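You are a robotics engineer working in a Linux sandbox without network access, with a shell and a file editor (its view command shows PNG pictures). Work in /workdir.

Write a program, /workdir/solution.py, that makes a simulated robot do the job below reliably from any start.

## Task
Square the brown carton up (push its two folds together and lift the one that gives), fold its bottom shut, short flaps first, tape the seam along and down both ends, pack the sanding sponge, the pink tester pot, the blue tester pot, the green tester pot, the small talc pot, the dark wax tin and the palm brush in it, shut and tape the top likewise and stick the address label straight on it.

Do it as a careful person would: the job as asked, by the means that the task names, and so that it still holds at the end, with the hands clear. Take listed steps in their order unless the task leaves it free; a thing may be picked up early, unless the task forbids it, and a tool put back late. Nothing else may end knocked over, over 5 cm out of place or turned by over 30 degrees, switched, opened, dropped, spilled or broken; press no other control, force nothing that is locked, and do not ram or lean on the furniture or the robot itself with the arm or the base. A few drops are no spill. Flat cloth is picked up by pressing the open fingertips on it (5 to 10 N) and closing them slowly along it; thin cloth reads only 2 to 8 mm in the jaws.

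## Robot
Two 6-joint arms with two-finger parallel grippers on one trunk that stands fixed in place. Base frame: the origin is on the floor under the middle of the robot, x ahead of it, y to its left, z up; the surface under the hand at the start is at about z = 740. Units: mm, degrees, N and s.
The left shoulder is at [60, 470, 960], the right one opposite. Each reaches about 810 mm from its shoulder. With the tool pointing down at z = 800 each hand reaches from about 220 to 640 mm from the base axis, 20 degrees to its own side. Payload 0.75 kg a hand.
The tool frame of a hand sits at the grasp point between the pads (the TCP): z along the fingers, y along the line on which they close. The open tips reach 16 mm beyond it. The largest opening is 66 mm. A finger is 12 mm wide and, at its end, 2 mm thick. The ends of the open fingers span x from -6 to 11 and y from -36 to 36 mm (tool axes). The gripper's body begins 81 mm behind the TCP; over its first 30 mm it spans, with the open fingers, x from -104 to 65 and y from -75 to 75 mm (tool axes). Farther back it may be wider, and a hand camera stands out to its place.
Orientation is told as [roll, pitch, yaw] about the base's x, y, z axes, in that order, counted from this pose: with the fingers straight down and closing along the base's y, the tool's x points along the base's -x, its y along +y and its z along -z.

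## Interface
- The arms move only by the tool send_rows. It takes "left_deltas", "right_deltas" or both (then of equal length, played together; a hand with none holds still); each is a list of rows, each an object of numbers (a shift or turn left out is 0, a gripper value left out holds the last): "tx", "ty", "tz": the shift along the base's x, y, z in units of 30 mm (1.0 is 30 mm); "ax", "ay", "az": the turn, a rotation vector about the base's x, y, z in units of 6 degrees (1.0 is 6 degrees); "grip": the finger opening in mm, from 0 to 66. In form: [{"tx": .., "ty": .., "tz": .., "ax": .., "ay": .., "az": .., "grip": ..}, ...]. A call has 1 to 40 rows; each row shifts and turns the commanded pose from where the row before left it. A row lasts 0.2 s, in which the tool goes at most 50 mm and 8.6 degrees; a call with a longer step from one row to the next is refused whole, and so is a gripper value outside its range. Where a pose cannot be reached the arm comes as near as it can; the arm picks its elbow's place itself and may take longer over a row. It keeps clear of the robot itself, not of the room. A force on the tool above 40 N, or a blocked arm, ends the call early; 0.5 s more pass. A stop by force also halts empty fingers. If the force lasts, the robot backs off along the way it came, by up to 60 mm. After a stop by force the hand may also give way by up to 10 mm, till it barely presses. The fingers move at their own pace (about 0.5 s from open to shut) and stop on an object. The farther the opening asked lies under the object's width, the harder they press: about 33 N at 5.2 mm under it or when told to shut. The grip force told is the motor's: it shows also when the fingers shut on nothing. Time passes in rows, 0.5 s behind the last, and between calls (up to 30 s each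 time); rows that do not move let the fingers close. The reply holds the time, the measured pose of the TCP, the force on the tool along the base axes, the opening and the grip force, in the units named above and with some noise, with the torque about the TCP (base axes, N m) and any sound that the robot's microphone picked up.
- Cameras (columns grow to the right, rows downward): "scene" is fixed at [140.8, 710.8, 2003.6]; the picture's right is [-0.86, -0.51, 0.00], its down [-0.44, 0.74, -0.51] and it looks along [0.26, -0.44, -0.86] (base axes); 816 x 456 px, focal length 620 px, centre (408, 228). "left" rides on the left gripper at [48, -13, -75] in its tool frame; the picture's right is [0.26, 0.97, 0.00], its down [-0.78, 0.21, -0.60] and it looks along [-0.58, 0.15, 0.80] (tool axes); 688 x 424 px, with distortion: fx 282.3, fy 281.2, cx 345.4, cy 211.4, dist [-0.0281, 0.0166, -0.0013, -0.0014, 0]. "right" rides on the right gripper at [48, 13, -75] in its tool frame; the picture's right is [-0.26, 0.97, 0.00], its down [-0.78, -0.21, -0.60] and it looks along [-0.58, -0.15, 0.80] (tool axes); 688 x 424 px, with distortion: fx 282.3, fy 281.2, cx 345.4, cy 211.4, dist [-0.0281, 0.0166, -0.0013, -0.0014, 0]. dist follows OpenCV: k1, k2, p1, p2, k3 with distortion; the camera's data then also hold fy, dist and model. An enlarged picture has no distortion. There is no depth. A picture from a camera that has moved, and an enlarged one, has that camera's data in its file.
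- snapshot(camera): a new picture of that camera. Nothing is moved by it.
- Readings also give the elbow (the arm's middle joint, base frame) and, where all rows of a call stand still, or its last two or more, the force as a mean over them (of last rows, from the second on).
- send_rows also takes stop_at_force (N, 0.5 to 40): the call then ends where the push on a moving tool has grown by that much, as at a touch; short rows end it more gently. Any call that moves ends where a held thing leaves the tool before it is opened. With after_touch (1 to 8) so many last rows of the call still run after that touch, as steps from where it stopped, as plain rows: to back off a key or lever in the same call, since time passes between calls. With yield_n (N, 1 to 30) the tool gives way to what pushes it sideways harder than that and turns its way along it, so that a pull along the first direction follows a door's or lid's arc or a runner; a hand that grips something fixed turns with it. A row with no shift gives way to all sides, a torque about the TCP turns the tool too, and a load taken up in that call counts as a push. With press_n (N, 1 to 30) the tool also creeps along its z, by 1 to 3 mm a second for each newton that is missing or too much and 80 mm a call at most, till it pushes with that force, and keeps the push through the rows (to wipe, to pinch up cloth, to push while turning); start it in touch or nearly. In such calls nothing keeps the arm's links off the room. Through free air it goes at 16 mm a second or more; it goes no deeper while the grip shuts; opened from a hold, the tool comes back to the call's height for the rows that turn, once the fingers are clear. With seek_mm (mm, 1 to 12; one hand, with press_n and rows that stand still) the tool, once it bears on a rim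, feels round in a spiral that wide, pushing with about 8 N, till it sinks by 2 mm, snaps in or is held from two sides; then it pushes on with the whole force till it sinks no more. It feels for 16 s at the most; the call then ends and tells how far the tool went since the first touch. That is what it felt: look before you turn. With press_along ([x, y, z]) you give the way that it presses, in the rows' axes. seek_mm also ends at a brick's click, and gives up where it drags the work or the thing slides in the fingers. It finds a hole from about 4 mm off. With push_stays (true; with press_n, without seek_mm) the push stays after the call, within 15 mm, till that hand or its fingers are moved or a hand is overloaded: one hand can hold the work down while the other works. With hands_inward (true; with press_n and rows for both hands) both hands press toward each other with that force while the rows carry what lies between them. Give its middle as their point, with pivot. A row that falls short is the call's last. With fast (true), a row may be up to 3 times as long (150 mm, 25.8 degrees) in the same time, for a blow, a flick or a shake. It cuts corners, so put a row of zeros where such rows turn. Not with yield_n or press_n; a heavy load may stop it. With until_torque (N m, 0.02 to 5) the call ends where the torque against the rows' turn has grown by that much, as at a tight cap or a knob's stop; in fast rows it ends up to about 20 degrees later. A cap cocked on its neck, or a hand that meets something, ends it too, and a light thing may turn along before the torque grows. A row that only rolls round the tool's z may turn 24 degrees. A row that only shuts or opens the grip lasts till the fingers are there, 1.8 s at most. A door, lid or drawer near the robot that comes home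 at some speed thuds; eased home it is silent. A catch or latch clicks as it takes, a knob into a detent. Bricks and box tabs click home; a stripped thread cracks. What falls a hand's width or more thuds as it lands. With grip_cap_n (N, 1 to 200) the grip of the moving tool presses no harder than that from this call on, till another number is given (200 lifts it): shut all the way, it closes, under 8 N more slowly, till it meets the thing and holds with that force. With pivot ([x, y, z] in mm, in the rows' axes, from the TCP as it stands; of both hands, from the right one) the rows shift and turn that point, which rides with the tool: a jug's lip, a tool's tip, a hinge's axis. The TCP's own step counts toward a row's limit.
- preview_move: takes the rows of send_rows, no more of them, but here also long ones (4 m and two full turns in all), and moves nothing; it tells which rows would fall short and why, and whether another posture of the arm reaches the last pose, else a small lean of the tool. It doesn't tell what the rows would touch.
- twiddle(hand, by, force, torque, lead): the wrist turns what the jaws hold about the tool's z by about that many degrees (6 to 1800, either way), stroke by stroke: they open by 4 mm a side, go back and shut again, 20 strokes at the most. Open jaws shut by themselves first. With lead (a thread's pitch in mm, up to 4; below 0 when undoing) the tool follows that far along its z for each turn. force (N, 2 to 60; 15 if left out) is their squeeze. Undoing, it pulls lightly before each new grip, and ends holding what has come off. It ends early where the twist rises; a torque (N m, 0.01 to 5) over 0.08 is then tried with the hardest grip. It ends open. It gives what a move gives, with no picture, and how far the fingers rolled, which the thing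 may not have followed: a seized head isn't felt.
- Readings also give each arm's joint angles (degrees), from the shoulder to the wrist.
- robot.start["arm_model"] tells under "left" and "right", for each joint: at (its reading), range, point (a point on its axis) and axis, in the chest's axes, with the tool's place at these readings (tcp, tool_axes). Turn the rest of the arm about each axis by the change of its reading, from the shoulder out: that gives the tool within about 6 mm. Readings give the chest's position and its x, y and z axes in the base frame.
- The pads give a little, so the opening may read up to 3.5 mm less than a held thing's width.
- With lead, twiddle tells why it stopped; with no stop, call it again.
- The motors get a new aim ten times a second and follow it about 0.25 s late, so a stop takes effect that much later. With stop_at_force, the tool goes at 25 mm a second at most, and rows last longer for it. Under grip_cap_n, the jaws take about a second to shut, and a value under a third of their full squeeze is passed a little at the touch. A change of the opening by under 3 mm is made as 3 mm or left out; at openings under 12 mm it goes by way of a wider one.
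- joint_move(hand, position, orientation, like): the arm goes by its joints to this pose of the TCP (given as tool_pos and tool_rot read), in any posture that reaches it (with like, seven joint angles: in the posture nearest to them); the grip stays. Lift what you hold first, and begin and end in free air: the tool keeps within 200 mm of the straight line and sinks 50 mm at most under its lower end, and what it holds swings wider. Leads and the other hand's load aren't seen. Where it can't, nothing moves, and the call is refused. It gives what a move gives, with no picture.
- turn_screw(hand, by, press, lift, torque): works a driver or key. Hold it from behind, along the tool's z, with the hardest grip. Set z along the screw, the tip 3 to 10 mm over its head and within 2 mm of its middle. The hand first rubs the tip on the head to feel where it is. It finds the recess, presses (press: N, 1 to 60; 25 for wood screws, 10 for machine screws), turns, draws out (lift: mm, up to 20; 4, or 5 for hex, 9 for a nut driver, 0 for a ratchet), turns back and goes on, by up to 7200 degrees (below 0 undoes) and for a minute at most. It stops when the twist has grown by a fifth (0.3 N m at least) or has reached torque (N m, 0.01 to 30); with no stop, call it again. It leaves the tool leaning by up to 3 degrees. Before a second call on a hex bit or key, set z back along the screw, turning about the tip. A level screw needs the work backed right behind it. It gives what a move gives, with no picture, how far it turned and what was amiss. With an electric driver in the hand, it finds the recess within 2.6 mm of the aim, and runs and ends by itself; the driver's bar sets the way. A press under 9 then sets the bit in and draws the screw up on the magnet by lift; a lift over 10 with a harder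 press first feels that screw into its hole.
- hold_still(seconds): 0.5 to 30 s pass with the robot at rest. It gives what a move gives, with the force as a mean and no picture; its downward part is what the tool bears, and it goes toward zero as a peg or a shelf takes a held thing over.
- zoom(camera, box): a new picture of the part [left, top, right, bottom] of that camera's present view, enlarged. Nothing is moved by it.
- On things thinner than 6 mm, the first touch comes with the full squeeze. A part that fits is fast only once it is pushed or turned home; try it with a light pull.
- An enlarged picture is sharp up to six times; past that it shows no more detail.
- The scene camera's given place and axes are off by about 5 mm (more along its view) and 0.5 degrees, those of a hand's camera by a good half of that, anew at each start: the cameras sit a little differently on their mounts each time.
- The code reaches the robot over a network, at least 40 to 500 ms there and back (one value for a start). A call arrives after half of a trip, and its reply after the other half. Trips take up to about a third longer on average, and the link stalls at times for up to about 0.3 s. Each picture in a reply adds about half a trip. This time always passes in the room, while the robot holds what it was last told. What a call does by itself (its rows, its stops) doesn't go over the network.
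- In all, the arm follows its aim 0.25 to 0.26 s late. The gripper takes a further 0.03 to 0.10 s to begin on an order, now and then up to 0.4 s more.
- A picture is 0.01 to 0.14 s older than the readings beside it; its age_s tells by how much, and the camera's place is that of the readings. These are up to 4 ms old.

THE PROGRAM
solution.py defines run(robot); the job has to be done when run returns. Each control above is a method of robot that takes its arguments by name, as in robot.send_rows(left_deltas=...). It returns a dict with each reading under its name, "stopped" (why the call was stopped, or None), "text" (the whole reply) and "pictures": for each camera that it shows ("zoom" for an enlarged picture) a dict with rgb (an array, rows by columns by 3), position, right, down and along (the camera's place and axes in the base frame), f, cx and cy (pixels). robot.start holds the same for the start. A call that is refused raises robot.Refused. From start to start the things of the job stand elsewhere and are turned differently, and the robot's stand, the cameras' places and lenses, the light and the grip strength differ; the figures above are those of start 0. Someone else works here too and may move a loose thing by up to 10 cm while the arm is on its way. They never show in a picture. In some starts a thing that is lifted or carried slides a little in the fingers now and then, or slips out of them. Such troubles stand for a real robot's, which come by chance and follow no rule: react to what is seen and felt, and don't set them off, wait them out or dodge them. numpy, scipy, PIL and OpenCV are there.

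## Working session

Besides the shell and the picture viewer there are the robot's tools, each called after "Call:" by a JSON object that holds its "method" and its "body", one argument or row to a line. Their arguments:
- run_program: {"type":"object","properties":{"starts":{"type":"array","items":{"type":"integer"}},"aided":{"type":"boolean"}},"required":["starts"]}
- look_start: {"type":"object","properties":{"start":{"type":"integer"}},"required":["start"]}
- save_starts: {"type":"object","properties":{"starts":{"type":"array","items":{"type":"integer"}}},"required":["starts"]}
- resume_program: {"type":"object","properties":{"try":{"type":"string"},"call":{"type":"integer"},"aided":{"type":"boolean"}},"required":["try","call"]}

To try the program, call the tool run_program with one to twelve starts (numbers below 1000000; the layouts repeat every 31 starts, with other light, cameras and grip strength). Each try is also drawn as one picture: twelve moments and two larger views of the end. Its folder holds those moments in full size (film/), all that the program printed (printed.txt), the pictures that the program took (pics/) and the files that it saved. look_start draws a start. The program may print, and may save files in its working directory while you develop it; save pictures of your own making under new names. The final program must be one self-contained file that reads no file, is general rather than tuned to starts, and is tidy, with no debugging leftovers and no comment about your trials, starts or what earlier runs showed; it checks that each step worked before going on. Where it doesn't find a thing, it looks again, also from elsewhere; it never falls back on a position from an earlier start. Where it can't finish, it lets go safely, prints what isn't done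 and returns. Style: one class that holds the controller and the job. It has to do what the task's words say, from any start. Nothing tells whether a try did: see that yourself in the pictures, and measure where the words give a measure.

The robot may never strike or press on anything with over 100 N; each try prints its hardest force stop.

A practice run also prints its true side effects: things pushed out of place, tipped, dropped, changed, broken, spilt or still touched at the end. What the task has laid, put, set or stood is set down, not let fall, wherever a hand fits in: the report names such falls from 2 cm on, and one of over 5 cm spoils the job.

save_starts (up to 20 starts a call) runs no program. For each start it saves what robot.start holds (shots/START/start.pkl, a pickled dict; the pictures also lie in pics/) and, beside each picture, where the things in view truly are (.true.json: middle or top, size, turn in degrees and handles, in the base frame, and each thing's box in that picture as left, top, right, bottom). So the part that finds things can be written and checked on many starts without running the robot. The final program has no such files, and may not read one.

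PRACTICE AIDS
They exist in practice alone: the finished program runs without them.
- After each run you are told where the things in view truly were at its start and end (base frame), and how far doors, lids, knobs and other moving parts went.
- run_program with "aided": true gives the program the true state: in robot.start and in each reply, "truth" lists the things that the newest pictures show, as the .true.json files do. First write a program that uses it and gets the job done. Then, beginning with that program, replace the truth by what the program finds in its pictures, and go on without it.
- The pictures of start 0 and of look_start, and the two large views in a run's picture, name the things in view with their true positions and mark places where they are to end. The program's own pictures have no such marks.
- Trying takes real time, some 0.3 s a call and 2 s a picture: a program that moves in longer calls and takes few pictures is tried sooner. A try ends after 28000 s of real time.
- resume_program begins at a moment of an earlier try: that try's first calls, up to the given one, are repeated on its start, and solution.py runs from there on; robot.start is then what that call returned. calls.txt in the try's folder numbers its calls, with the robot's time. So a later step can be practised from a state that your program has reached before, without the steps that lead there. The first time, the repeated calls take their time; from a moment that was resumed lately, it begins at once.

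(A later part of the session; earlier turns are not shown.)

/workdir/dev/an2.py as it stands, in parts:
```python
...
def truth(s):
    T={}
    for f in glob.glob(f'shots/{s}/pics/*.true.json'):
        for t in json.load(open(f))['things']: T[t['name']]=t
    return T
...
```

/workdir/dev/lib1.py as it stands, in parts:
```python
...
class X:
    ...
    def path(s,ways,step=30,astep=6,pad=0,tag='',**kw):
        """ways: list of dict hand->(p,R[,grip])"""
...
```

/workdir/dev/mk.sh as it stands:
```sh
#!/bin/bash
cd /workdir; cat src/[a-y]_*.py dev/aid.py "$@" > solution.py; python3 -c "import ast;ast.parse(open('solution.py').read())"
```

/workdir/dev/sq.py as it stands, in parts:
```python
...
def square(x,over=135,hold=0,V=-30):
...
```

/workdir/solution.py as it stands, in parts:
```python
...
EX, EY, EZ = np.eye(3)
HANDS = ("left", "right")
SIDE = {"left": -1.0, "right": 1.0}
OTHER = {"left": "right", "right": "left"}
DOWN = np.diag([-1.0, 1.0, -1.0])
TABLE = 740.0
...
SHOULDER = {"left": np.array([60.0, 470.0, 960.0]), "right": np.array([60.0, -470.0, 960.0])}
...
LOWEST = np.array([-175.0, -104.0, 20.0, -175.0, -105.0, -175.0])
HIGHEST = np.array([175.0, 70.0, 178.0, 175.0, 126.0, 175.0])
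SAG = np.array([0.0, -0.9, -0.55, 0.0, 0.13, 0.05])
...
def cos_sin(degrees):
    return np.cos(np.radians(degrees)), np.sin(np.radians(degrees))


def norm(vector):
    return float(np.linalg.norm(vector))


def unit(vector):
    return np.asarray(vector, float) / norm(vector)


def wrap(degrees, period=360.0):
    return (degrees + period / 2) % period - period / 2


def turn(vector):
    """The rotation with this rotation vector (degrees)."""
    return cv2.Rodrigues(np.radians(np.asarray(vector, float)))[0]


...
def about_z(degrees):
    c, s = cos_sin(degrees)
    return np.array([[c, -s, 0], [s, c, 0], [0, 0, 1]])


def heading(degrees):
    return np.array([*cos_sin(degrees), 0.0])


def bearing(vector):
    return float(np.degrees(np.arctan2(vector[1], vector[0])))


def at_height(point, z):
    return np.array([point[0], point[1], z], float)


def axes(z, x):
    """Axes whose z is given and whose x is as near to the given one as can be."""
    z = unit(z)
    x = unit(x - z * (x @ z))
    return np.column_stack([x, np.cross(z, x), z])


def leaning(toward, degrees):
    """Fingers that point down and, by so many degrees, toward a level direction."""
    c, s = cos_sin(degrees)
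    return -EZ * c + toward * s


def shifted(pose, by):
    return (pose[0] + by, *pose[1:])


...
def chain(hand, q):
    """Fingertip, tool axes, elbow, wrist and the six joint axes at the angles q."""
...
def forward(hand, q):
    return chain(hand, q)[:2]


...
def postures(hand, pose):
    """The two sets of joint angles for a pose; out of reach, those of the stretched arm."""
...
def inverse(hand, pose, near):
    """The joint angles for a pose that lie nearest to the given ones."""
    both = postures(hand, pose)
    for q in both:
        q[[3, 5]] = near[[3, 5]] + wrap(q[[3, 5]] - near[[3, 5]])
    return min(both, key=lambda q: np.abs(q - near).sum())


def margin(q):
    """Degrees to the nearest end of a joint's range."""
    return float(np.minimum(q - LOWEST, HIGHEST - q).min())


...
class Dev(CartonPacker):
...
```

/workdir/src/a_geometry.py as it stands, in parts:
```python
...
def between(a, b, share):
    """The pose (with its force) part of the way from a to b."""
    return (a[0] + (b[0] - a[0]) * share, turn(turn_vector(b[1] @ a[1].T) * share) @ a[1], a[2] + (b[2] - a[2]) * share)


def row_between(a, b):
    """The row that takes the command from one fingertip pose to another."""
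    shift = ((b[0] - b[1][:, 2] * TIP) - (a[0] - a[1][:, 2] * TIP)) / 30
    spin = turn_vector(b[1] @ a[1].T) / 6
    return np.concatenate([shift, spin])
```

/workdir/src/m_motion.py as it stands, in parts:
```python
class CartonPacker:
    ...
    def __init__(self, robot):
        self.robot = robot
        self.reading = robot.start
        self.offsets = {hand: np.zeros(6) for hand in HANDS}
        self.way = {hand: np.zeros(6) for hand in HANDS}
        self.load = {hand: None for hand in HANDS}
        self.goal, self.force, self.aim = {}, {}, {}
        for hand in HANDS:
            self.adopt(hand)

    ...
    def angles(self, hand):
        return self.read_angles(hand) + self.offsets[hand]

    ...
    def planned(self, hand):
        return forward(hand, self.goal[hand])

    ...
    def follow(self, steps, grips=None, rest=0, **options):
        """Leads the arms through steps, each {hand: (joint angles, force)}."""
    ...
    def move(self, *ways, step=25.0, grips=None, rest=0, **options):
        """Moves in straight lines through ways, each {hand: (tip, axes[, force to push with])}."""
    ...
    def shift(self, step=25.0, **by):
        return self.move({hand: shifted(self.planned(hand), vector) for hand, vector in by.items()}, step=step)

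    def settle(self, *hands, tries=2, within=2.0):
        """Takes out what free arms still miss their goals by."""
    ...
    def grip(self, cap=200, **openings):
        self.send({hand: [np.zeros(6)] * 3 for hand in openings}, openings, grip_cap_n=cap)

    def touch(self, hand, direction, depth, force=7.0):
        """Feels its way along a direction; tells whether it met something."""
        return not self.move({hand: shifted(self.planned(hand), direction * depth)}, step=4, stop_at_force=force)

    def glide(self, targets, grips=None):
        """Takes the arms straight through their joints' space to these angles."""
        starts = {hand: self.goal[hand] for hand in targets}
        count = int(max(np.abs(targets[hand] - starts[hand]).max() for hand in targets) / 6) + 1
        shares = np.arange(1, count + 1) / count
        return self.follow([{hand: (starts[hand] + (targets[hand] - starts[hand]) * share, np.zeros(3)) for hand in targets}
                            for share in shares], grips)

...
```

```bash
cd /workdir; sed -n '/^def run/,$p' runs/018_start17/solution.py; echo ------; sed -n '/^def square/,$p' runs/019_start9/solution.py | head -90; cut -c1-200 runs/019_start9/printed.txt | head -40
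```

```text
def run(robot):
    x=X(robot); x.verbose=False
    tip=lambda p,R: (p-R[:,2]*16,R)
    tp=lambda h: x.pose(h)[0]+x.pose(h)[1][:,2]*16
    for cf in (('y',30,5,0),('y',24,5,0),('y',30,30,6),('y',30,30,8),('x+',24,5,0),('x+',17,5,0),('x-',17,5,0),('y',30,15,0)):
        c,u,v=flatc(x); V=0
        RL=RY(cf[1],u,-1) if cf[0]=='y' else RX(cf[1],u,1 if cf[0]=='x+' else -1); RR=RY(cf[2],-u,1)
        tl=c-140*u+V*v; tr=c+306*u+V*v
        x.go(left=(*tip(tl+100*EZ,RL),0),right=(*tip(tr+100*EZ,RR),0))
        x.go(left=tip(tl+45*EZ,RL),right=tip(tr+45*EZ,RR))
        x.fix({'left':tip(tl+40*EZ,RL),'right':tip(tr+40*EZ,RR)})
        x.by(left=[0,0,-20],right=[0,0,-20],step=7)
        for h in HANDS: x.by(**{h:[0,0,-40]},step=4,stop_at_force=7)
        A=tp('left'); C=tp('right'); out=f'{cf} z {A[2]:.0f} {C[2]:.0f}:'
        A=c-122*u+V*v+EZ*(A[2]-740); C=c+292*u+V*v+EZ*(C[2]-740)
        up=0
        if cf[3]:
            z0=tp('right')[2]
            for i in range(8):
                e=z0+cf[3]-tp('right')[2]
                if e<0.7: break
                x.by(right=[0,0,e*0.8],pad=1); up+=e*0.8
        def sq(F,dz,pad=2):
            return x.go(left=loaded('left',*tip(A,RL),u*F,x.q('left')),right=loaded('right',*tip(C+EZ*dz,RR),-u*F,x.q('right')),step=8,pad=pad)
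        sq(0,up*.6); sq(7,up*.6); d=(tp('right')-tp('left'))@u; out+=f" d {d:.0f} z {tp('left')[2]:.1f} {tp('right')[2]:.1f} |"
        if d>405:
          for F in (10,13,16,19,22,25,28,31):
            sq(F,25+up*.6,3)
            x.zoom_at('scene',c+80*u,220); a=wall(x); out+=f' {F}:{a}'
            if a>4 or x.last['stopped'] or (tp('right')-tp('left'))@u<400: break
        print(out,x.last['left_contact_force'],x.last['stopped'] or '')
        sq(7,-2); sq(0,-2)
        x.by(left=-u*14,right=u*14,step=8,pad=1)
        x.by(left=[0,0,100],right=[0,0,100])
        x.zoom_at('scene',c+80*u,220); print(flatc(x)[:2],wall(x))
------
def square(x,over=135,hold=0,V=-30):
    tip=lambda p,R,y=0: (p-R[:,2]*16-R[:,1]*y,R)
    tp=lambda h,y=0: x.pose(h)[0]+x.pose(h)[1]@[0,y,16]
    c,u,v=flatc(x)
    def RLf(t,roll): return RX(t,u,1)@rz(roll)
    RL=RLf(18,0); RR=RY(5,-u,1); Y=0
    tl=c-140*u+V*v; tr=c+308*u+V*v
    x.go(left=(*tip(tl+100*EZ,RL),0),right=(*tip(tr+100*EZ,RR,Y),0))
    x.go(left=tip(tl+45*EZ,RL),right=tip(tr+45*EZ,RR,Y))
    x.fix({'left':tip(tl+40*EZ,RL),'right':tip(tr+40*EZ,RR,Y)})
    x.by(left=[0,0,-20],right=[0,0,-20],step=7)
    for h in HANDS:
        x.by(**{h:[0,0,-40]},step=4,stop_at_force=7)
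    A=tp('left'); C=tp('right',Y); print(A,C); A=c-124*u+V*v+EZ*(A[2]-740); C=c+292*u+V*v+EZ*(C[2]-740)
    def sq(F,th,tl=(18,0),tr=5,lift=None,pad=2,sh=0,left=True,dz=0,**kw):
        ca,sa=cs(th); Cn=C+u*(170*(ca-1)+sh)+EZ*(dz+(170*sa if lift is None else lift)); An=A+u*sh
        d=unit(Cn-An)
        return x.go(left=loaded('left',*tip(An,RLf(*tl)),d*F,x.q('left')) if left is True else left,right=loaded('right',*tip(Cn,RY(tr,-u,1),Y),-d*F,x.q('right')),step=8,pad=pad)
    def show(tag):
        x.zoom_at('scene',c+100*u+[0,0,60],260)
        a=wall(x); b=x.fresh.get('brown carton',{})
        l,r=tp('left'),tp('right',Y)
        print(tag,'ang',a,b.get('centre'),b.get('tilt'),'L',np.array([(l-c)@u,(l-c)@v,l[2]]),'R',np.array([(r-c)@u,(r-c)@v,r[2]]),x.last['left_contact_force'][1],x.last['right_contact_force'][1:],(x.last.get('stopped') or '')[:60])
        return a
    sq(0,0); sq(8,0)
    for F in (12,15,18,22,25,28):
        sq(F,0,lift=25,pad=4)
        if show(F)>4: break
    else: return
    for F,th,tl_,tr_,sh in ((14,14,(18,0),5,0),(10,22,(18,0),5,5),(7,35,(22,0),5,20),(5,50,(32,90),10,50),(4,70,(42,90),15,85),(4,90,(50,90),15,110)):
        sq(F,th,tl_,tr_,sh=sh)
        if th>40: show((F,th))
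    sq(3,100,(50,90),15,sh=110,dz=-12); show(100)
    x.by(left=-u*60+EZ*30,step=10); show('left off')
    x.by(left=-u*110+EZ*100)
    for th in (110,120,over):
        sq(1,th,tr=20,sh=110,left=None,dz=-15); show(th)
    if hold: x.r.hold_still(seconds=hold)
    for th in (120,105,90):
        sq(0,th,tr=20,sh=110,left=None,dz=-12); show(th)
    sq(0,80,tr=20,sh=110,left=None,dz=-12); show(80)
    x.by(right=u*50,step=6); show('free')
    x.r.hold_still(seconds=5); show('later')
def run(robot):
    x=X(robot); x.verbose=False
    square(x)
[388.4 280.1 743. ] [ 412.3 -166.5  740. ]
12 ang 2.0 [425.0, 136.0, 745.0] 1 L [-123.9  -29.8  744.9] R [295.9 -38.9 751.8] 12.2 [-9.8, -6.7] 
15 ang 2.0 [425.0, 136.0, 745.0] 1 L [-123.5  -29.7  744.9] R [295.9 -38.6 752.4] 14.3 [-12.3, -5.6] 
18 ang 2.0 [425.0, 136.0, 745.0] 1 L [-123.4  -29.8  744.9] R [295.5 -38.4 753.1] 17.5 [-14.9, -6.9] 
22 ang 2.0 [425.0, 136.0, 745.0] 2 L [-123.3  -29.8  744.9] R [295.2 -38.7 754.1] 21.0 [-20.8, -5.4] 
25 ang 2.0 [425.0, 136.0, 745.0] 2 L [-123.4  -29.7  744.8] R [294.7 -38.7 754.8] 24.1 [-22.1, -4.3] 
28 ang 6.5 [426.0, 136.0, 742.0] 0 L [-123.2  -29.8  745.1] R [294.2 -38.  755.7] 27.2 [-26.6, -4.2] 
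(5, 50) ang 48.8 [421.0, 91.0, 742.0] 0 L [-77.3 -28.6 744.9] R [284.4 -30.3 865.1] 8.2 [-3.2, -0.4] 
(4, 70) ang 66.6 [426.0, 61.0, 742.0] 0 L [-48.5 -24.7 743.1] R [271.9 -27.5 894.1] 8.8 [-4.6, -0.6] 
(4, 90) ang 93.8 [421.0, 25.0, 745.0] 1 L [-13.1 -32.4 745.6] R [232.3 -35.2 909.3] 3.5 [-8.6, -1.3] 
100 ang 100.8 [429.0, 27.0, 744.0] 1 L [-17.7 -26.2 746.1] R [213.  -25.8 895.2] 6.1 [-12.7, 0.4] 
left off ang 89.7 [416.0, 81.0, 755.0] 6 L [-70.3 -32.8 770. ] R [203.6 -34.4 894.8] -2.4 [-8.0, 0.5] 
110 ang 34.1 [411.0, 168.0, 764.0] 11 L [-177.3  -32.   872.4] R [177.3 -33.2 884. ] -0.9 [-8.5, 0.9] 
120 ang 34.1 [411.0, 168.0, 764.0] 11 L [-177.3  -32.   872.7] R [149.4 -35.2 870. ] -0.1 [-8.6, -0.1] 
135 ang 34.1 [411.0, 168.0, 764.0] 11 L [-177.5  -31.9  872.9] R [114.3 -32.8 843.9] -0.5 [-10.0, 0.3] 
120 ang 33.4 [411.0, 168.0, 764.0] 11 L [-177.6  -32.   873.2] R [149.8 -30.2 861.6] -0.5 [11.1, -2.9] 
105 ang 33.4 [411.0, 168.0, 764.0] 11 L [-177.7  -32.1  873.6] R [190.1 -31.  880. ] 0.1 [10.9, -2.0] 
90 ang 33.4 [411.0, 168.0, 764.0] 11 L [-177.7  -32.1  873.9] R [233.7 -30.5 888.8] -0.9 [8.8, -1.4] 
80 ang 33.4 [411.0, 168.0, 764.0] 11 L [-177.7  -32.1  874.1] R [262.9 -30.4 887.2] 0.7 [7.2, -1.0] 
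free ang 33.4 [411.0, 168.0, 764.0] 11 L [-177.8  -32.   874.3] R [311.4 -30.5 889.7] 0.1 [6.0, -1.5] 
later ang 33.4 [411.0, 168.0, 764.0] 11 L [-177.8  -32.   874.3] R [311.4 -30.5 889.7] 0.1 [6.0, -1.5] 
```

```bash
cd /workdir; for r in 020 021 028 029 030 031; do echo "-- $r"; tail -n 22 runs/${r}_start9/solution.py | awk '/^def run/{p=1} p'; done; cut -c1-150 runs/029_start9/printed.txt | head -30;  cut -c1-150 runs/030_start9/printed.txt | head -30
```

```text
-- 020
def run(robot):
    x=X(robot); x.verbose=False
    P=np.array([425,0,820.]); u=np.array([0.05,-1,0])
    for i in range(3):
        x.zoom_at('scene',P,260); print(wall(x))
        robot.hold_still(seconds=20)
    for i in range(6):
        x.by(right=u*25-EZ*max(0,i-1)*6,step=8); x.zoom_at('scene',P,260); print(i,wall(x),x.last['right_contact_force'],x.last['left_contact_force'])
    x.by(right=EZ*60); x.zoom_at('scene',P,260); print(wall(x))
-- 021
def run(robot):
    x=X(robot); x.verbose=False
    tip=lambda p,R,y=0: (p-R[:,2]*16-R[:,1]*y,R)
    tp=lambda h,y=0: x.pose(h)[0]+x.pose(h)[1]@[0,y,16]
    c=np.array([427,141,740.]); u=np.array([*cs(-87),0]); v=np.cross(EZ,u); V=-30
    def show(tag):
        x.zoom_at('scene',c+100*u+[0,0,100],280)
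        a=wall(x); b=x.fresh.get('brown carton',{})
        l,r=tp('left'),tp('right')
        print(tag,'ang',a,b.get('centre'),b.get('tilt'),'L',np.array([(l-c)@u,(l-c)@v,l[2]]),'R',np.array([(r-c)@u,(r-c)@v,r[2]]),'d',round(np.linalg.norm(l-r)),x.last['left_contact_force'][1:],x.last['right_contact_force'][1:],(x.last.get('stopped') or '')[:60])
    def st(th,k,tl,tr,m=110):
        ca,sa=cs(th); A=np.array([-240.,0]); C=np.array([170*ca,170*sa]); phi=np.arctan2(170*sa,240+170*ca)*k
        M=np.array([[np.cos(phi),np.sin(phi)],[-np.sin(phi),np.cos(phi)]]); A=M@A; C=M@C; o=m-(A[0]+C[0])/2
        P=lambda a:c+V*v+u*(a[0]+o)+EZ*(a[1])
        x.go(left=tip(P(A)-u*4+EZ*2,RY(tl,u,-1)),right=tip(P(C)+u*2-EZ*4,RY(tr,-u,1)),step=10,pad=1)
    for a in ((60,.5,35,10),(75,.8,38,10),(90,1,40,10),(105,1,45,10),(120,1,50,10),(135,1,55,10),(150,1,60,10)):
        st(*a); show(a)
    for a in ((135,1,55,10),(120,.9,55,10),(105,.6,55,10),(95,.3,55,10),(85,.1,50,10),(75,0,50,10),(60,0,50,10)):
        st(*a); show(a)
    x.by(right=u*40+EZ*50); show('free')
-- 028
def run(robot):
    x=X(robot); x.verbose=False
    see(x,'start')
    shorts(x,936.5,122)
-- 029
def run(robot):
    x=X(robot); x.verbose=False
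    see(x,'start')
    longs(x,936.5)
-- 030
def run(robot):
    x=X(robot); x.verbose=False
    see(x,'start')
    c,u=x.c.copy(),x.u; c[2]=933
    def T(a,tilt,r=62):
        ca,sa=cs(a); D={}
        for h in HANDS:
            s=SIDE[h]; p=c+s*u*(120-r*sa+6*ca)+EZ*(r*ca+6*sa); ct,st=cs(tilt)
            D[h]=tip(p,frame(-EZ*ct-s*u*st,-s*u),40)
        return D
    swing(x,shifted(T(50,30),EZ*70)); x.path([T(50,30)]); x.fix({h:t[:2] for h,t in T(50,30).items()})
    x.path([T(a,t) for a,t in ((70,30),(90,30),(110,25),(125,18))],step=10,pad=2); see(x,'125')
    robot.hold_still(seconds=20)
    x.path([T(a,t) for a,t in ((110,25),(90,30),(55,30))],step=10); see(x,'rest')
    x.path([T(a,t) for a,t in ((70,30),(90,30),(110,25),(125,18))],step=10,pad=2)
    for a,t in ((140,10),(155,3),(170,0),(180,0)):
        x.path([T(a,t)],step=6,pad=2); see(x,a); rep(x,'')
    x.path([T(a,t) for a,t in ((155,3),(140,10),(110,25),(90,30),(55,30))],step=10); see(x,'rest')
    robot.hold_still(seconds=10); see(x,'rest')
-- 031
def run(robot):
    x=X(robot); x.verbose=False
    see(x,'start')
    longs(x,936.5)
 >> start [364.  26. 881.] yaw -85 up V- tilt 0 th 89.7 fb0 bb0 lb70 rb64  
 >> 0 [364.  24. 881.] yaw -92 up V- tilt 0 th 91.5 fb2 bb2 lb70 rb63  
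 >> 10 [366.  21. 881.] yaw -94 up V- tilt 0 th 90.3 fb4 bb6 lb70 rb64  
 >> 20 [368.  16. 881.] yaw -97 up V- tilt 0 th 90.2 fb5 bb6 lb70 rb64  
 >> 30 [366.  11. 881.] yaw -101 up V- tilt 0 th 90.2 fb5 bb6 lb70 rb64  
 >> 45 [368.   4. 881.] yaw -105 up V- tilt 0 th 90.2 fb5 bb6 lb70 rb64  
 >> 60 [364.  -1. 881.] yaw -109 up V- tilt 0 th 89.7 fb6 bb5 lb70 rb64  
 >> 75 [365.  -6. 881.] yaw -113 up V- tilt 0 th 89.7 fb6 bb5 lb70 rb64  
 >> 90 [367.  -9. 881.] yaw -115 up V- tilt 0 th 89.8 fb6 bb5 lb70 rb64  
down t 170.7 L [284.4  34.5 963.3] R [451.1 -49.8 976.6] d 187 [-20.1, 4.0, 15.2] [23.5, 0.5, 20.0] None
 >> press [368.  -9. 881.] yaw -115 up V- tilt 0 th 89.8 fb6 bb5 lb70 rb64  
 t 172.0 L [286.1  34.5 961.4] R [452.6 -53.7 967.5] d 188 [-20.7, 4.1, 24.1] [21.8, -4.0, 18.8] None
 >> open [413.  -3. 881.] yaw -141 up V- tilt 0 th 90.4 fb4 bb5 lb70 rb64  stopped in row 6 (right hand): the arm was blocked (hand on something 
 >> held [413.  -5. 881.] yaw -142 up V- tilt 0 th 90.1 fb2 ft-1 bb1 lb70 rb64  
 t 177.5 L [312.2  59.8 941.2] R [ 469.4 -125.8 1027.8] d 258 [0.0, -0.1, 3.9] [1.1, 1.5, -5.4] None
 >> start [364.  26. 881.] yaw -85 up V- tilt 0 th 89.7 fb0 bb0 lb70 rb64  
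 >> 125 [364.  25. 881.] yaw -85 up V- tilt 0 th 89.5 fb0 lb126 rb118  
 >> rest [365.  26. 881.] yaw -85 up V- tilt 0 th 88.9 fb0 bb0 lb74 rb71  
 >> 140 [365.  26. 881.] yaw -85 up V- tilt 0 th 88.8 lb139 lt-0 rb134  
 t 195.8 L [352.3 100.7 897.3] R [363.1 -49.9 897.2] d 151 [-4.7, 4.4, 1.5] [-7.4, -6.4, 0.5] None
 >> 155 [365.  26. 881.] yaw -85 up V- tilt 0 th 88.8 lb155 lt-0 rb152 rt0 (4) 
 t 197.7 L [350.6 112.9 885.9] R [363.4 -62.5 886.3] d 176 [-5.2, 4.1, 1.0] [-7.9, -6.1, -0.5] None
 >> 170 [363.  26. 881.] yaw -85 up V- tilt 0 th 89.0 lb164 lt-0 rb162 rt0 (4) 
 t 199.6 L [347.3 120.4 881.3] R [363.  -70.3 882.2] d 191 [1.5, -5.8, 1.5] [-0.7, 5.4, 5.1] None
 >> 180 [355.  26. 881.] yaw -85 up V- tilt 0 th 89.3 lb163 lt-0 rb161 rt0 (4) 
 t 201.2 L [340.5 120.3 881.2] R [355.3 -70.  881.6] d 191 [8.4, -22.6, 8.2] [5.9, 20.6, 9.6] None
 >> rest [362.  26. 881.] yaw -85 up V- tilt 0 th 89.2 fb0 bb0 lb96 rb95  
 >> rest [362.  26. 881.] yaw -85 up V- tilt 0 th 89.2 fb0 bb0 lb96 rb95  
```

```bash
cd /workdir; cat > src/b_poses.py <<'E'


# The carton: half its length and width, its flaps, and the height of its rim bottom up and upright.
HALF_LENGTH, HALF_WIDTH, HALF_HEIGHT, FLAP = 120.0, 85.0, 55.5, 85.0
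RIM_INVERTED, RIM_UPRIGHT = 936.5, 854.5

# Balls that cover a hand (x, y, z from the fingertip, radius), and the robot's deck as a block.
HAND_BALLS = np.array([(0, -33, -6, 6), (0, 33, -6, 6), (0, -38, -40, 13), (0, 38, -40, 13), (0, -40, -75, 20), (0, 40, -75, 20),
                       (0, -55, -112, 22), (0, 55, -112, 22), (0, 0, -115, 28), (52, 0, -100, 24), (-72, 0, -138, 32),
                       (0, 0, -165, 45), (0, 0, -216, 45)], float)
DECK = (np.array([-135.0, 0.0, 593.0]), np.eye(3), np.array([300.0, 800.0, 300.0]))


def arm_balls(hand, q, carried=()):
    """Centres and radii of balls that cover forearm, hand and what it carries."""
    tip, tool, elbow, wrist, _ = chain(hand, q)
    balls = np.vstack([HAND_BALLS, *carried])
    forearm = [wrist + (elbow - wrist) * share for share in (0.2, 0.4, 0.6, 0.8, 1.0)]
    return np.vstack([tip + balls[:, :3] @ tool.T, forearm]), np.concatenate([balls[:, 3], [40.0] * 5])


def block_distance(points, block):
    centre, frame, half = block
    beyond = np.abs((points - centre) @ frame) - half
    return np.linalg.norm(np.maximum(beyond, 0), axis=1) + np.minimum(beyond.max(axis=1), 0)


def level_axes(yaw):
    return heading(yaw), heading(yaw + 90)


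def tilted(along, across, lean_along, lean_across, camera):
    """Axes of a hand whose jaws close across, with its body leant along and across by so many degrees."""
    upright = axes(leaning(-along, lean_along), camera * along)
    return turn(np.cross(EZ, across) * lean_across) @ upright


def stand_grip(centre, yaw, tipped, tilt=32.0, splay=0.0, back=0.0, depth=36.0):
    """Both hands on the short flaps that face the robot, the lying carton being tipped up so far."""
    u, v = level_axes(yaw)
    body = turn(-u * tipped)
    fingers = leaning(v, 90 - tilt)
    poses = {}
    for hand in HANDS:
        flap = about_z(SIDE[hand] * splay)
        tip = SIDE[hand] * 122 * u - 52 * v + 5 * EZ + flap @ (-(FLAP - depth) * v - fingers * back)
        poses[hand] = (centre + body @ tip, body @ flap @ axes(fingers, -EZ))
    return poses


def short_flap_grip(rim, yaw, hand, fold, lean, radius=50.0):
    """A hand that holds the short flap on its side from above, folded inward so far."""
    u, v = level_axes(yaw)
    flap = turn(-v * SIDE[hand] * fold)
    hinge = rim + SIDE[hand] * HALF_LENGTH * u - 3.5 * EZ
    return hinge + flap @ (EZ * radius + SIDE[hand] * 2 * u), flap @ axes(leaning(-v, lean), -v)


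def on_flap(hinge, inward, fold, radius, off=5.0):
    """The point so far off the outer face of a flap."""
    c, s = cos_sin(fold)
    return hinge + inward * (radius * s - off * c) + EZ * (radius * c + off * s)


def by_finger(point, frame, outward, opening=66.0):
    """The pose at which the fingertip that lies toward outward is at the point."""
    across = frame[:, 1] * np.sign(frame[:, 1] @ outward)
    return point - across * opening / 2, frame


def gun_axes(travel, lean):
    """The tape gun on its roller, with its handle leant so far toward where it travels."""
    c, s = cos_sin(lean)
    return np.column_stack([-EZ * c - travel * s, -travel * c + EZ * s, np.cross(EZ, travel)])
E
python3 - <<'E'
s=open('/workdir/src/m_motion.py').read()
i=s.index('    def glide(')
s=s[:i]+'''    def glide(self, *targets, grips=None):
        """Takes the arms straight through their joints' space to each of these sets of angles."""
        here, steps = {hand: self.goal[hand] for hand in targets[0]}, []
        for there in targets:
            count = int(max(np.abs(there[hand] - here[hand]).max() for hand in there) / 6) + 1
            steps += [{hand: (here[hand] + (there[hand] - here[hand]) * k / count, np.zeros(3)) for hand in there}
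                      for k in range(1, count + 1)]
            here = there
        return self.follow(steps, grips)

    def clearance(self, angles):
        """How far the arms, at these angles, keep from the things around and from each other."""
        balls = {hand: arm_balls(hand, angles.get(hand, self.goal[hand]), self.carried[hand]) for hand in HANDS}
        (left, left_radii), (right, right_radii) = balls.values()
        least = (np.linalg.norm(left[:, None] - right, axis=2) - left_radii[:, None] - right_radii).min()
        for hand in angles:
            centres, radii = balls[hand]
            least = min(least, *((block_distance(centres, block) - radii).min() for block in self.blocks.values()))
        return least

    def swing(self, poses, grips=None):
        """Takes the hands through free air to these poses, by a detour where something is in the way."""
        start = {hand: self.goal[hand] for hand in poses}
        end = {hand: min(postures(hand, pose), key=lambda q: (margin(q) < 3, np.abs(q - start[hand]).sum()))
               for hand, pose in poses.items()}

        def aside(angles, lift, pull):
            moved = {}
            for hand, q in angles.items():
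                tip, tool = forward(hand, q)
                home = unit(at_height(SHOULDER[hand] + 200 * EX - tip, 0) + EY * SIDE[OTHER[hand]])
                moved[hand] = np.clip(inverse(hand, (tip + lift * EZ + pull * home, tool), q), LOWEST + 2, HIGHEST - 2)
            return moved

        def room(route):
            return min(self.clearance({hand: a[hand] + (b[hand] - a[hand]) * share for hand in a})
                       for a, b in zip([start] + route, route) for share in np.linspace(0.1, 1, 10))

        wanted = min(20.0, self.clearance(start) - 3, self.clearance(end) - 3)
        routes = [[end]] + [[aside(start, lift, pull), aside(end, lift, pull), end]
                            for lift, pull in ((50, 0), (50, 70), (110, 40), (20, 150), (110, 140), (180, 100), (180, 220))]
        route = next((route for route in routes if room(route) >= wanted), None) or max(routes, key=room)
        self.glide(*route, grips=grips)
        self.settle(*poses)
'''
s=s.replace("""        self.goal, self.force""","""        self.carried = {hand: [] for hand in HANDS}
        self.blocks = {"deck": DECK, "table": (np.array([500.0, 0.0, 600.0]), np.eye(3), np.array([600.0, 900.0, 200.0]))}
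        self.goal, self.force""")
open('/workdir/src/m_motion.py','w').write(s)
E
cat > src/p_fold.py <<'E'

    # ---- Squaring up and standing ----

    def square_up(self, centre, yaw):
        """Pushes the two folds together, lifts the one that gives and bends the walls past square."""
        u, v = level_axes(yaw)
        line = at_height(centre, TABLE) - 30 * v
        frames = {"left": axes(leaning(u, 18), u), "right": axes(leaning(-u, 5), -v)}
        spots = {"left": line - 140 * u, "right": line + 308 * u}
        self.swing({hand: (spots[hand] + 100 * EZ, frames[hand]) for hand in HANDS}, dict.fromkeys(HANDS, 0))
        self.move({hand: (spots[hand] + 22 * EZ, frames[hand]) for hand in HANDS}, step=15)
        self.settle(*HANDS)
        folds = {}
        for hand, along in (("left", -124), ("right", 292)):
            self.touch(hand, -EZ, 40)
            folds[hand] = at_height(line + along * u, self.pose(hand)[0][2])

        def push(force, angle=0, lean=(18, 0), slide=0, lift=0):
            c, s = cos_sin(angle)
            left = folds["left"] + u * slide
            right = folds["right"] + u * (170 * (c - 1) + slide) + EZ * 170 * s
            squeeze = unit(right - left) * force
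            return {"left": (left, axes(leaning(u, lean[0]), u) @ about_z(lean[1]), squeeze),
                    "right": (right, frames["right"], EZ * lift - squeeze)}

        self.move(push(0), push(8), step=8, rest=2)
        for force in (12, 16, 20, 24, 27, 30, 33):
            self.move(push(force, lift=8), rest=4)
            self.rep(force)
            if self.pose("right")[0][2] - folds["right"][2] > 18:
                break
        self.move(push(14, 14), push(10, 22, slide=5), push(7, 35, (22, 0), 20), push(5, 50, (32, 90), 45), step=8)

        def bend(angle, levelled, lean):
            c, s = cos_sin(angle)
            tip = turn(v * np.degrees(np.arctan2(170 * s, 240 + 170 * c)) * levelled)
            left, right = tip @ (-240 * u), tip @ (170 * (c * u + s * EZ))
            middle = line + u * (110 - (left + right) @ u / 2)
            return {"left": (middle + left - 2 * u + 2 * EZ, axes(leaning(u, lean), -v), 2 * u),
                    "right": (middle + right - 4 * EZ, axes(leaning(-u, 10), -v), -2 * u)}

        for args in ((60, .5, 35), (75, .8, 38), (90, 1, 40), (105, 1, 45), (120, 1, 50), (135, 1, 55)):
            self.move(bend(*args), step=10, rest=1)
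        self.move(bend(135, 1, 55), rest=20); self.see('over')
        self.move(*(bend(*args) for args in ((120, .9, 55), (105, .6, 55), (95, .3, 55), (85, .1, 50), (75, 0, 50), (60, 0, 50))), step=10)
        self.shift(left=-30 * u + 5 * EZ, right=40 * u + 50 * EZ)
        self.shift(left=-20 * u + 130 * EZ, right=20 * u + 30 * EZ)

    def stand(self, centre, yaw, spot):
        """Takes the lying carton by the short flaps that face the robot and stands it on its other end."""
        self.swing({hand: shifted(pose, 50 * EZ) for hand, pose in stand_grip(centre, yaw, 0, 50, back=90).items()}, dict.fromkeys(HANDS, 56))
        self.move(stand_grip(centre, yaw, 0, back=65))
        self.settle(*HANDS)
        self.move(stand_grip(centre, yaw, 0), step=12)
        self.settle(*HANDS, tries=1)
        self.grip(left=0, right=0); self.see('held')
        ways = []
        for tipped in range(0, 91, 15):
            share = tipped / 90
            c, s = cos_sin(tipped)
            middle = at_height(centre + (spot - centre) * share, TABLE + 140 * s + 88 * c + 25)
            ways.append(stand_grip(middle, yaw + (-90 - yaw) * share, tipped, splay=20 * share))
        self.move(*ways, step=15)
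        self.settle(*HANDS)
        self.move({hand: shifted(self.planned(hand), -45 * EZ) for hand in HANDS}, step=4, stop_at_force=8)
        self.grip(left=30, right=30)
        middle = at_height(spot, 880)
        self.move(stand_grip(middle, -90, 90, 22, 5), stand_grip(middle, -90, 90, 7, 5, depth=-25), step=15, grips=dict.fromkeys(HANDS, 40))

    # ---- Folding ----

    def crease_and_carry(self, rim, yaw, spot, new_yaw):
        """Starts each short flap's crease with the other held, then takes the carton by them to a spot."""
        def hold(left, right, at=rim, turned=yaw, radius=50.0):
            return {"left": short_flap_grip(at, turned, "left", left, -5, radius),
                    "right": short_flap_grip(at, turned, "right", right, -22, radius)}

        self.swing(hold(-10, -10, radius=115), dict.fromkeys(HANDS, 56))
        self.move(hold(-3, -3), step=12)
        self.settle(*HANDS, tries=1)
        self.grip(left=0, right=0); self.see('held')
        self.move(hold(15, -10), hold(37, -10), hold(15, -10), hold(-10, 15), hold(-10, 37), hold(0, 15), step=10); self.see('creased')
        self.move(*(hold(5, 15, rim + (spot - rim) * share + 6 * EZ, yaw + (new_yaw - yaw) * share) for share in np.linspace(0, 1, 7)), step=15)
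        self.move(hold(33, 33, spot, new_yaw), hold(15, 15, spot, new_yaw), step=10)
        self.settle(*HANDS, tries=1)
        self.grip(left=40, right=40)
        self.move(hold(10, 15, spot, new_yaw, 110), step=15)

    def shut(self, rim, yaw):
        """Folds the short flaps, then the long ones, and leaves the left hand on both across the seam."""
        u, v = level_axes(yaw)

        def shorts(fold, lift=0.0, radius=62.0):
            left = on_flap(rim - HALF_LENGTH * u + 55 * v + (lift - 3.5) * EZ, u, fold, radius, 8)
            right = on_flap(rim + HALF_LENGTH * u - 20 * v + (lift - 3.5) * EZ, -u, fold, radius, 8)
            return {"left": by_finger(left, tilted(-u, v, 15, -13, -1), -v), "right": (right, tilted(u, v, 5, -15, -1))}

        def near(fold, along, lean, radius=60.0, off=8.0):
            return {"right": (on_flap(rim - HALF_WIDTH * v + along * u, v, fold, radius, off), tilted(u, v, lean, -22, -1))}

        def far(fold, lean, radius, opening, along=-58.0, off=3.0):
            point = on_flap(rim + HALF_WIDTH * v + along * u, -v, fold, radius, off)
            return {"left": by_finger(point, tilted(-u, v, 20, -lean, -1), v, opening)}

        self.swing(shorts(-5, 50), {"left": 66, "right": 0})
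        self.move(shorts(0), step=15)
        self.settle(*HANDS); self.see('ready')
        for fold in (30, 50, 70, 90, 102):
            self.move(shorts(fold), step=8); self.see(fold)
        self.settle(*HANDS, tries=1); self.see('down'); self.rep('')
        tip = self.planned("left")[0]
        point = on_flap(rim - HALF_LENGTH * u + 55 * v - 3.5 * EZ, u, 100, 62, 8)
        for lean, inward in ((22, 4), (30, 14), (36, 24)):
            self.move({"left": by_finger(point - inward * v, tilted(-u, v, 15, -lean, -1), -v)}, step=6); self.see(('lock', lean))
        self.move(far(35, 35, 55, 66), step=8); self.see('up')
        self.move(far(35, 35, 55, 6), step=12, grips={"left": 0}, rest=2); self.see('gripped'); self.rep('')
        self.shift(right=110 * EZ + 10 * u)
        self.move(near(-10, 40, 20, 115, 20), near(0, 15, 25, off=25))
        self.settle("right"); self.see('near')
        for fold, along in ((0, 15), (20, 15), (45, 25), (70, 40), (90, 50)):
            self.move(near(fold, along, 25, 60 - fold / 9, 8 - fold / 22), step=8); self.see(fold)
        self.move({"right": (*self.planned("right"), -10 * EZ)}, rest=2); self.see('pressed'); self.rep('')
        self.move(far(40, 30, 58, 66), step=12, grips={"left": 66}); self.see('opened')
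        for fold, lean, radius in ((55, 15, 56), (72, 5, 54), (90, 0, 52)):
            self.move(far(fold, lean, radius, 66), step=8); self.see(fold)
        self.move({"left": (*self.planned("left"), -10 * EZ)}, rest=2)
        self.shift(right=80 * EZ + 30 * u - 40 * v); self.see('shut'); self.rep('')
E
cat > dev/e.py <<'E'
def standing(x,H): return at_height(x.c,H), wrap(bearing(x.u)+60,180)-60
def block(x,half): x.blocks['carton']=(x.c.copy(),about_z(bearing(x.u)),np.array(half,float))
def run(robot):
    x=Dev(robot,1500); t=x.truth['brown carton']
    x.square_up(np.array(t['centre']),t['yaw']); x.see('square'); block(x,(125,140,90))
    x.stand(at_height(x.c,828),bearing(x.u),np.array([365,10,0.])); x.see('stood'); block(x,(125,90,140))
    x.crease_and_carry(*standing(x,RIM_INVERTED),np.array([400,-10,RIM_INVERTED]),-35); x.see('carried'); block(x,(125,90,140))
    x.shut(*standing(x,RIM_INVERTED))
E
cat > dev/fake.py <<'E'
"""dry run: kinematic fake robot, prints joint-limit warnings"""
import sys; sys.path.insert(0,'dev')
src=open('solution.py').read(); G={}; exec(src,G); globals().update(G)
class Fake:
    def __init__(s,truth):
        s.q={'left':np.array([20,-5,91,0,94,20.]),'right':np.array([59,55,22,0,104,59.])}; s.cmd={h:forward(h,s.q[h]) for h in HANDS}; s.g=dict.fromkeys(HANDS,66); s.t=0; s.n=0; s.truth=truth; s.start=s.r()
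    def r(s,st=None):
        d=dict(time_s=round(s.t,1),stopped=st,truth=s.truth)
        for h in HANDS:
            q=s.q[h]; p,R=forward(h,q); d[h+'_tool_pos']=p-R[:,2]*16; d[h+'_tool_rot']=Rotation.from_matrix(R@DOWN).as_euler('xyz',degrees=True); d[h+'_joint angles']=np.insert(q,2,0); d[h+'_finger_gap']=s.g[h]; d[h+'_contact_force']=[0,0,0]; d[h+'_wrist_torque']=[0,0,0]; d[h+'_gripper_force']=30
        return d
    def send_rows(s,**k):
        s.n+=1; assert s.n<5000
        for h in HANDS:
            for r in k.get(h+'_deltas',[]):
                p,R=s.cmd[h]; R2=turn([6*r.get(a,0) for a in('ax','ay','az')])@R; p=p-R[:,2]*16+np.array([30*r.get(a,0) for a in('tx','ty','tz')])+R2[:,2]*16; s.cmd[h]=(p,R2); s.q[h]=inverse(h,s.cmd[h],s.q[h]+SAG)-SAG; s.g[h]=max(3,r.get('grip',s.g[h]))
        s.t+=.5+.2*len(k.get('left_deltas') or k.get('right_deltas')); return s.r()
    def hold_still(s,seconds): return s.r()
E
cat > tmp/t.py <<'E'
exec(open('dev/fake.py').read())
class D(Dev):
    def see(x,tag='',*a,**k): print(tag,'clear %.0f'%x.clearance(x.goal),x.goal['left'].round(),x.goal['right'].round())
    def rep(*a): pass
x=D(Fake([]),60); x.blocks.pop('table')
x.square_up(np.array([427,141,742.]),-87); x.stand(np.array([425,20,828.]),-87,np.array([365,10,0.]))
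x.crease_and_carry(np.array([365,10,936.5]),-90,np.array([400,-10,936.5]),-35)
x.shut(np.array([400,-10,936.5]),-35); print(x.reading['time_s'])
E
dev/mk.sh dev/e.py; python3 tmp/t.py
```

```text
over clear 109 [ 28.  17. 113.  77.  46. -25.] [47. 35. 66.  7. 73. 42.]
held clear -15 [ 78.  27. 120. 101. -59. -39.] [ 76.  28. 117. -83.  55. 139.]
  !! limit left [  31.4   29.    64.5  212.7 -104.6 -151.1]
  !! limit left [  31.4   29.    65.1  212.7 -104.  -151.5]
  !! limit left [  33.2   29.8   69.   208.5  -98.5 -151.5]
  !! limit left [  42.7   19.7   64.   182.5  -92.4 -130.7]
held clear 110 [49. 15. 82. -2. 77. 49.] [ 57.  11.  90. -19.  65.  63.]
  !! limit left [ 60.1  56.   21.  -29.3 130.1  44.8]
creased clear 61 [50. 17. 79. -4. 81. 50.] [ 62.  25.  71. -26.  87.  61.]
  !! limit left [ 55.6  58.2  17.    9.3 137.2 114.1]
  !! limit left [ 58.9  48.3  17.   -0.2 126.8 113.3]
  !! limit left [ 58.9  46.3  18.4  -1.  126.1 107.3]
ready clear 170 [  58.    9.   89.  -18.   74. -155.] [37. 36. 48.  9. 84. 71.]
30 clear 118 [  56.   15.   82.  -18.   75. -157.] [40. 33. 53.  9. 81. 74.]
50 clear 93 [  56.   18.   79.  -18.   74. -158.] [42. 32. 58.  8. 77. 76.]
70 clear 78 [  55.   21.   77.  -18.   72. -158.] [44. 31. 62.  8. 73. 77.]
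90 clear 70 [  55.   23.   78.  -18.   69. -157.] [45. 31. 66.  8. 69. 77.]
102 clear 70 [  55.   24.   80.  -18.   67. -156.] [45. 32. 68.  8. 67. 77.]
down clear 70 [  55.   24.   80.  -18.   67. -156.] [45. 32. 68.  8. 67. 77.]
('lock', 22) clear 53 [  59.   27.   76.  -27.   74. -152.] [45. 32. 68.  8. 67. 77.]
('lock', 30) clear 31 [  63.   31.   71.  -34.   80. -150.] [45. 32. 68.  8. 67. 77.]
('lock', 36) clear 15 [  66.   34.   66.  -38.   86. -149.] [45. 32. 68.  8. 67. 77.]
up clear 17 [  69.   33.   66.  -40.   84. -147.] [45. 32. 68.  8. 67. 77.]
gripped clear 34 [  67.   29.   69.  -40.   83. -149.] [45. 32. 68.  8. 67. 77.]
near clear 75 [  67.   29.   69.  -40.   83. -149.] [38. 11. 92. 33. 68. 58.]
0 clear 64 [  67.   29.   69.  -40.   83. -149.] [38. 14. 88. 33. 68. 59.]
20 clear 54 [  67.   29.   69.  -40.   83. -149.] [39. 18. 82. 32. 69. 60.]
45 clear 56 [  67.   29.   69.  -40.   83. -149.] [39. 23. 77. 32. 69. 60.]
70 clear 57 [  67.   29.   69.  -40.   83. -149.] [37. 27. 74. 33. 69. 58.]
90 clear 66 [  67.   29.   69.  -40.   83. -149.] [36. 29. 75. 33. 68. 56.]
pressed clear 66 [  67.   29.   69.  -40.   83. -149.] [36. 29. 75. 33. 68. 56.]
opened clear 52 [  68.   32.   66.  -36.   82. -147.] [36. 29. 75. 33. 68. 56.]
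55 clear 60 [  65.   27.   71.  -24.   73. -148.] [36. 29. 75. 33. 68. 56.]
72 clear 66 [  62.   24.   76.  -15.   65. -149.] [36. 29. 75. 33. 68. 56.]
90 clear 70 [  60.   23.   80.  -10.   59. -151.] [36. 29. 75. 33. 68. 56.]
shut clear 105 [  60.   23.   80.  -10.   59. -151.] [31. 21. 72. 32. 79. 57.]
143.6
```

```bash
cd /workdir; python3 - <<'E'
s=open('/workdir/src/m_motion.py').read()
s=s.replace('''    def swing(self, poses, grips=None):
        """Takes the hands through free air to these poses, by a detour where something is in the way."""
        start = {hand: self.goal[hand] for hand in poses}
        end = {hand: min(postures(hand, pose), key=lambda q: (margin(q) < 3, np.abs(q - start[hand]).sum()))
               for hand, pose in poses.items()}
''','''    def swing(self, poses, grips=None, then=()):
        """Takes the hands through free air to poses, by a detour if need be, in postures that suit the ways to come."""
        start = {hand: self.goal[hand] for hand in poses}
        end = {}
        for hand, pose in poses.items():
            ahead = [pose] + [way[hand] for way in then if hand in way]
            end[hand] = min(postures(hand, pose),
                            key=lambda q: (-min(8, margin_along(hand, q, ahead)), np.abs(q - start[hand]).sum()))
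''')
open('/workdir/src/m_motion.py','w').write(s)
s=open('/workdir/src/a_geometry.py').read()
s=s.replace('''def row_between''','''def margin_along(hand, q, poses):
    """The least margin on the straight way through poses, begun at the angles q."""
    least = margin(q)
    for a, b in zip(poses, poses[1:]):
        for share in (0.25, 0.5, 0.75, 1.0):
            q = inverse(hand, between((*a[:2], 0.0), (*b[:2], 0.0), share), q)
            least = min(least, margin(q))
    return least


def row_between''')
open('/workdir/src/a_geometry.py','w').write(s)
s=open('/workdir/src/p_fold.py').read()
a=s.index("        self.swing({hand: shifted(pose, 50 * EZ)"); b=s.index("        self.move(*ways, step=15)")
s=s[:a]+'''        ways = []
        for tipped in range(0, 91, 15):
            share = tipped / 90
            c, s = cos_sin(tipped)
            middle = at_height(centre + (spot - centre) * share, TABLE + 140 * s + 88 * c + 25)
            ways.append(stand_grip(middle, yaw + (-90 - yaw) * share, tipped, splay=20 * share))
        before, holding = stand_grip(centre, yaw, 0, back=65), stand_grip(centre, yaw, 0)
        above = {hand: shifted(pose, 50 * EZ) for hand, pose in stand_grip(centre, yaw, 0, 50, back=90).items()}
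        self.swing(above, dict.fromkeys(HANDS, 56), then=[before, holding, *ways])
        self.move(before)
        self.settle(*HANDS)
        self.move(holding, step=12)
        self.settle(*HANDS, tries=1)
        self.grip(left=0, right=0); self.see('held')
'''+s[b:]
s=s.replace('"left", left, -5, radius)','"left", left, -14, radius)').replace("hold(5, 15, rim +","hold(-12, 18, rim +").replace("self.move(hold(33, 33, spot, new_yaw), hold(15, 15, spot, new_yaw), step=10)","self.move(hold(-12, 40, spot, new_yaw), hold(-3, 20, spot, new_yaw), step=10)").replace("hold(10, 15, spot, new_yaw, 110)","hold(-3, 20, spot, new_yaw, 110)").replace("hold(0, 15), step=10)","hold(-10, 18), step=10)").replace("hold(37, -10)","hold(35, -10)")
s=s.replace("""        self.swing(shorts(-5, 50), {"left": 66, "right": 0})
        self.move(shorts(0), step=15)""","""        self.swing(shorts(-20, 50), {"left": 66, "right": 0}, then=[shorts(100), far(35, 35, 55, 6)])
        self.move(shorts(-12), step=15)""")
s=s.replace("for fold in (30, 50, 70, 90, 102):","for fold in (10, 30, 50, 70, 90, 102):")
open('/workdir/src/p_fold.py','w').write(s)
E
dev/mk.sh dev/e.py; python3 tmp/t.py | head -14
```

```text
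over clear 109 [ 28.  17. 113.  77.  46. -25.] [47. 35. 66.  7. 73. 42.]
held clear -15 [ 78.  27. 120. -79.  59. 141.] [ 76.  28. 117. -83.  55. 139.]
held clear 107 [ 52.  11.  89. -10.  69.  55.] [ 57.  11.  90. -19.  65.  63.]
creased clear 80 [49.  7. 96. -5. 61. 52.] [ 63.  27.  68. -28.  90.  60.]
ready clear 176 [  59.    7.   93.  -19.   73. -154.] [36. 37. 46. 10. 84. 70.]
10 clear 152 [  58.   11.   86.  -18.   74. -156.] [38. 35. 49.  9. 83. 72.]
30 clear 118 [  56.   15.   82.  -18.   75. -157.] [40. 33. 53.  9. 81. 74.]
50 clear 93 [  56.   18.   79.  -18.   74. -158.] [42. 32. 58.  8. 77. 76.]
70 clear 78 [  55.   21.   77.  -18.   72. -158.] [44. 31. 62.  8. 73. 77.]
90 clear 70 [  55.   23.   78.  -18.   69. -157.] [45. 31. 66.  8. 69. 77.]
102 clear 70 [  55.   24.   80.  -18.   67. -156.] [45. 32. 68.  8. 67. 77.]
down clear 70 [  55.   24.   80.  -18.   67. -156.] [45. 32. 68.  8. 67. 77.]
('lock', 22) clear 53 [  59.   27.   76.  -27.   74. -152.] [45. 32. 68.  8. 67. 77.]
('lock', 30) clear 31 [  63.   31.   71.  -34.   80. -150.] [45. 32. 68.  8. 67. 77.]
```

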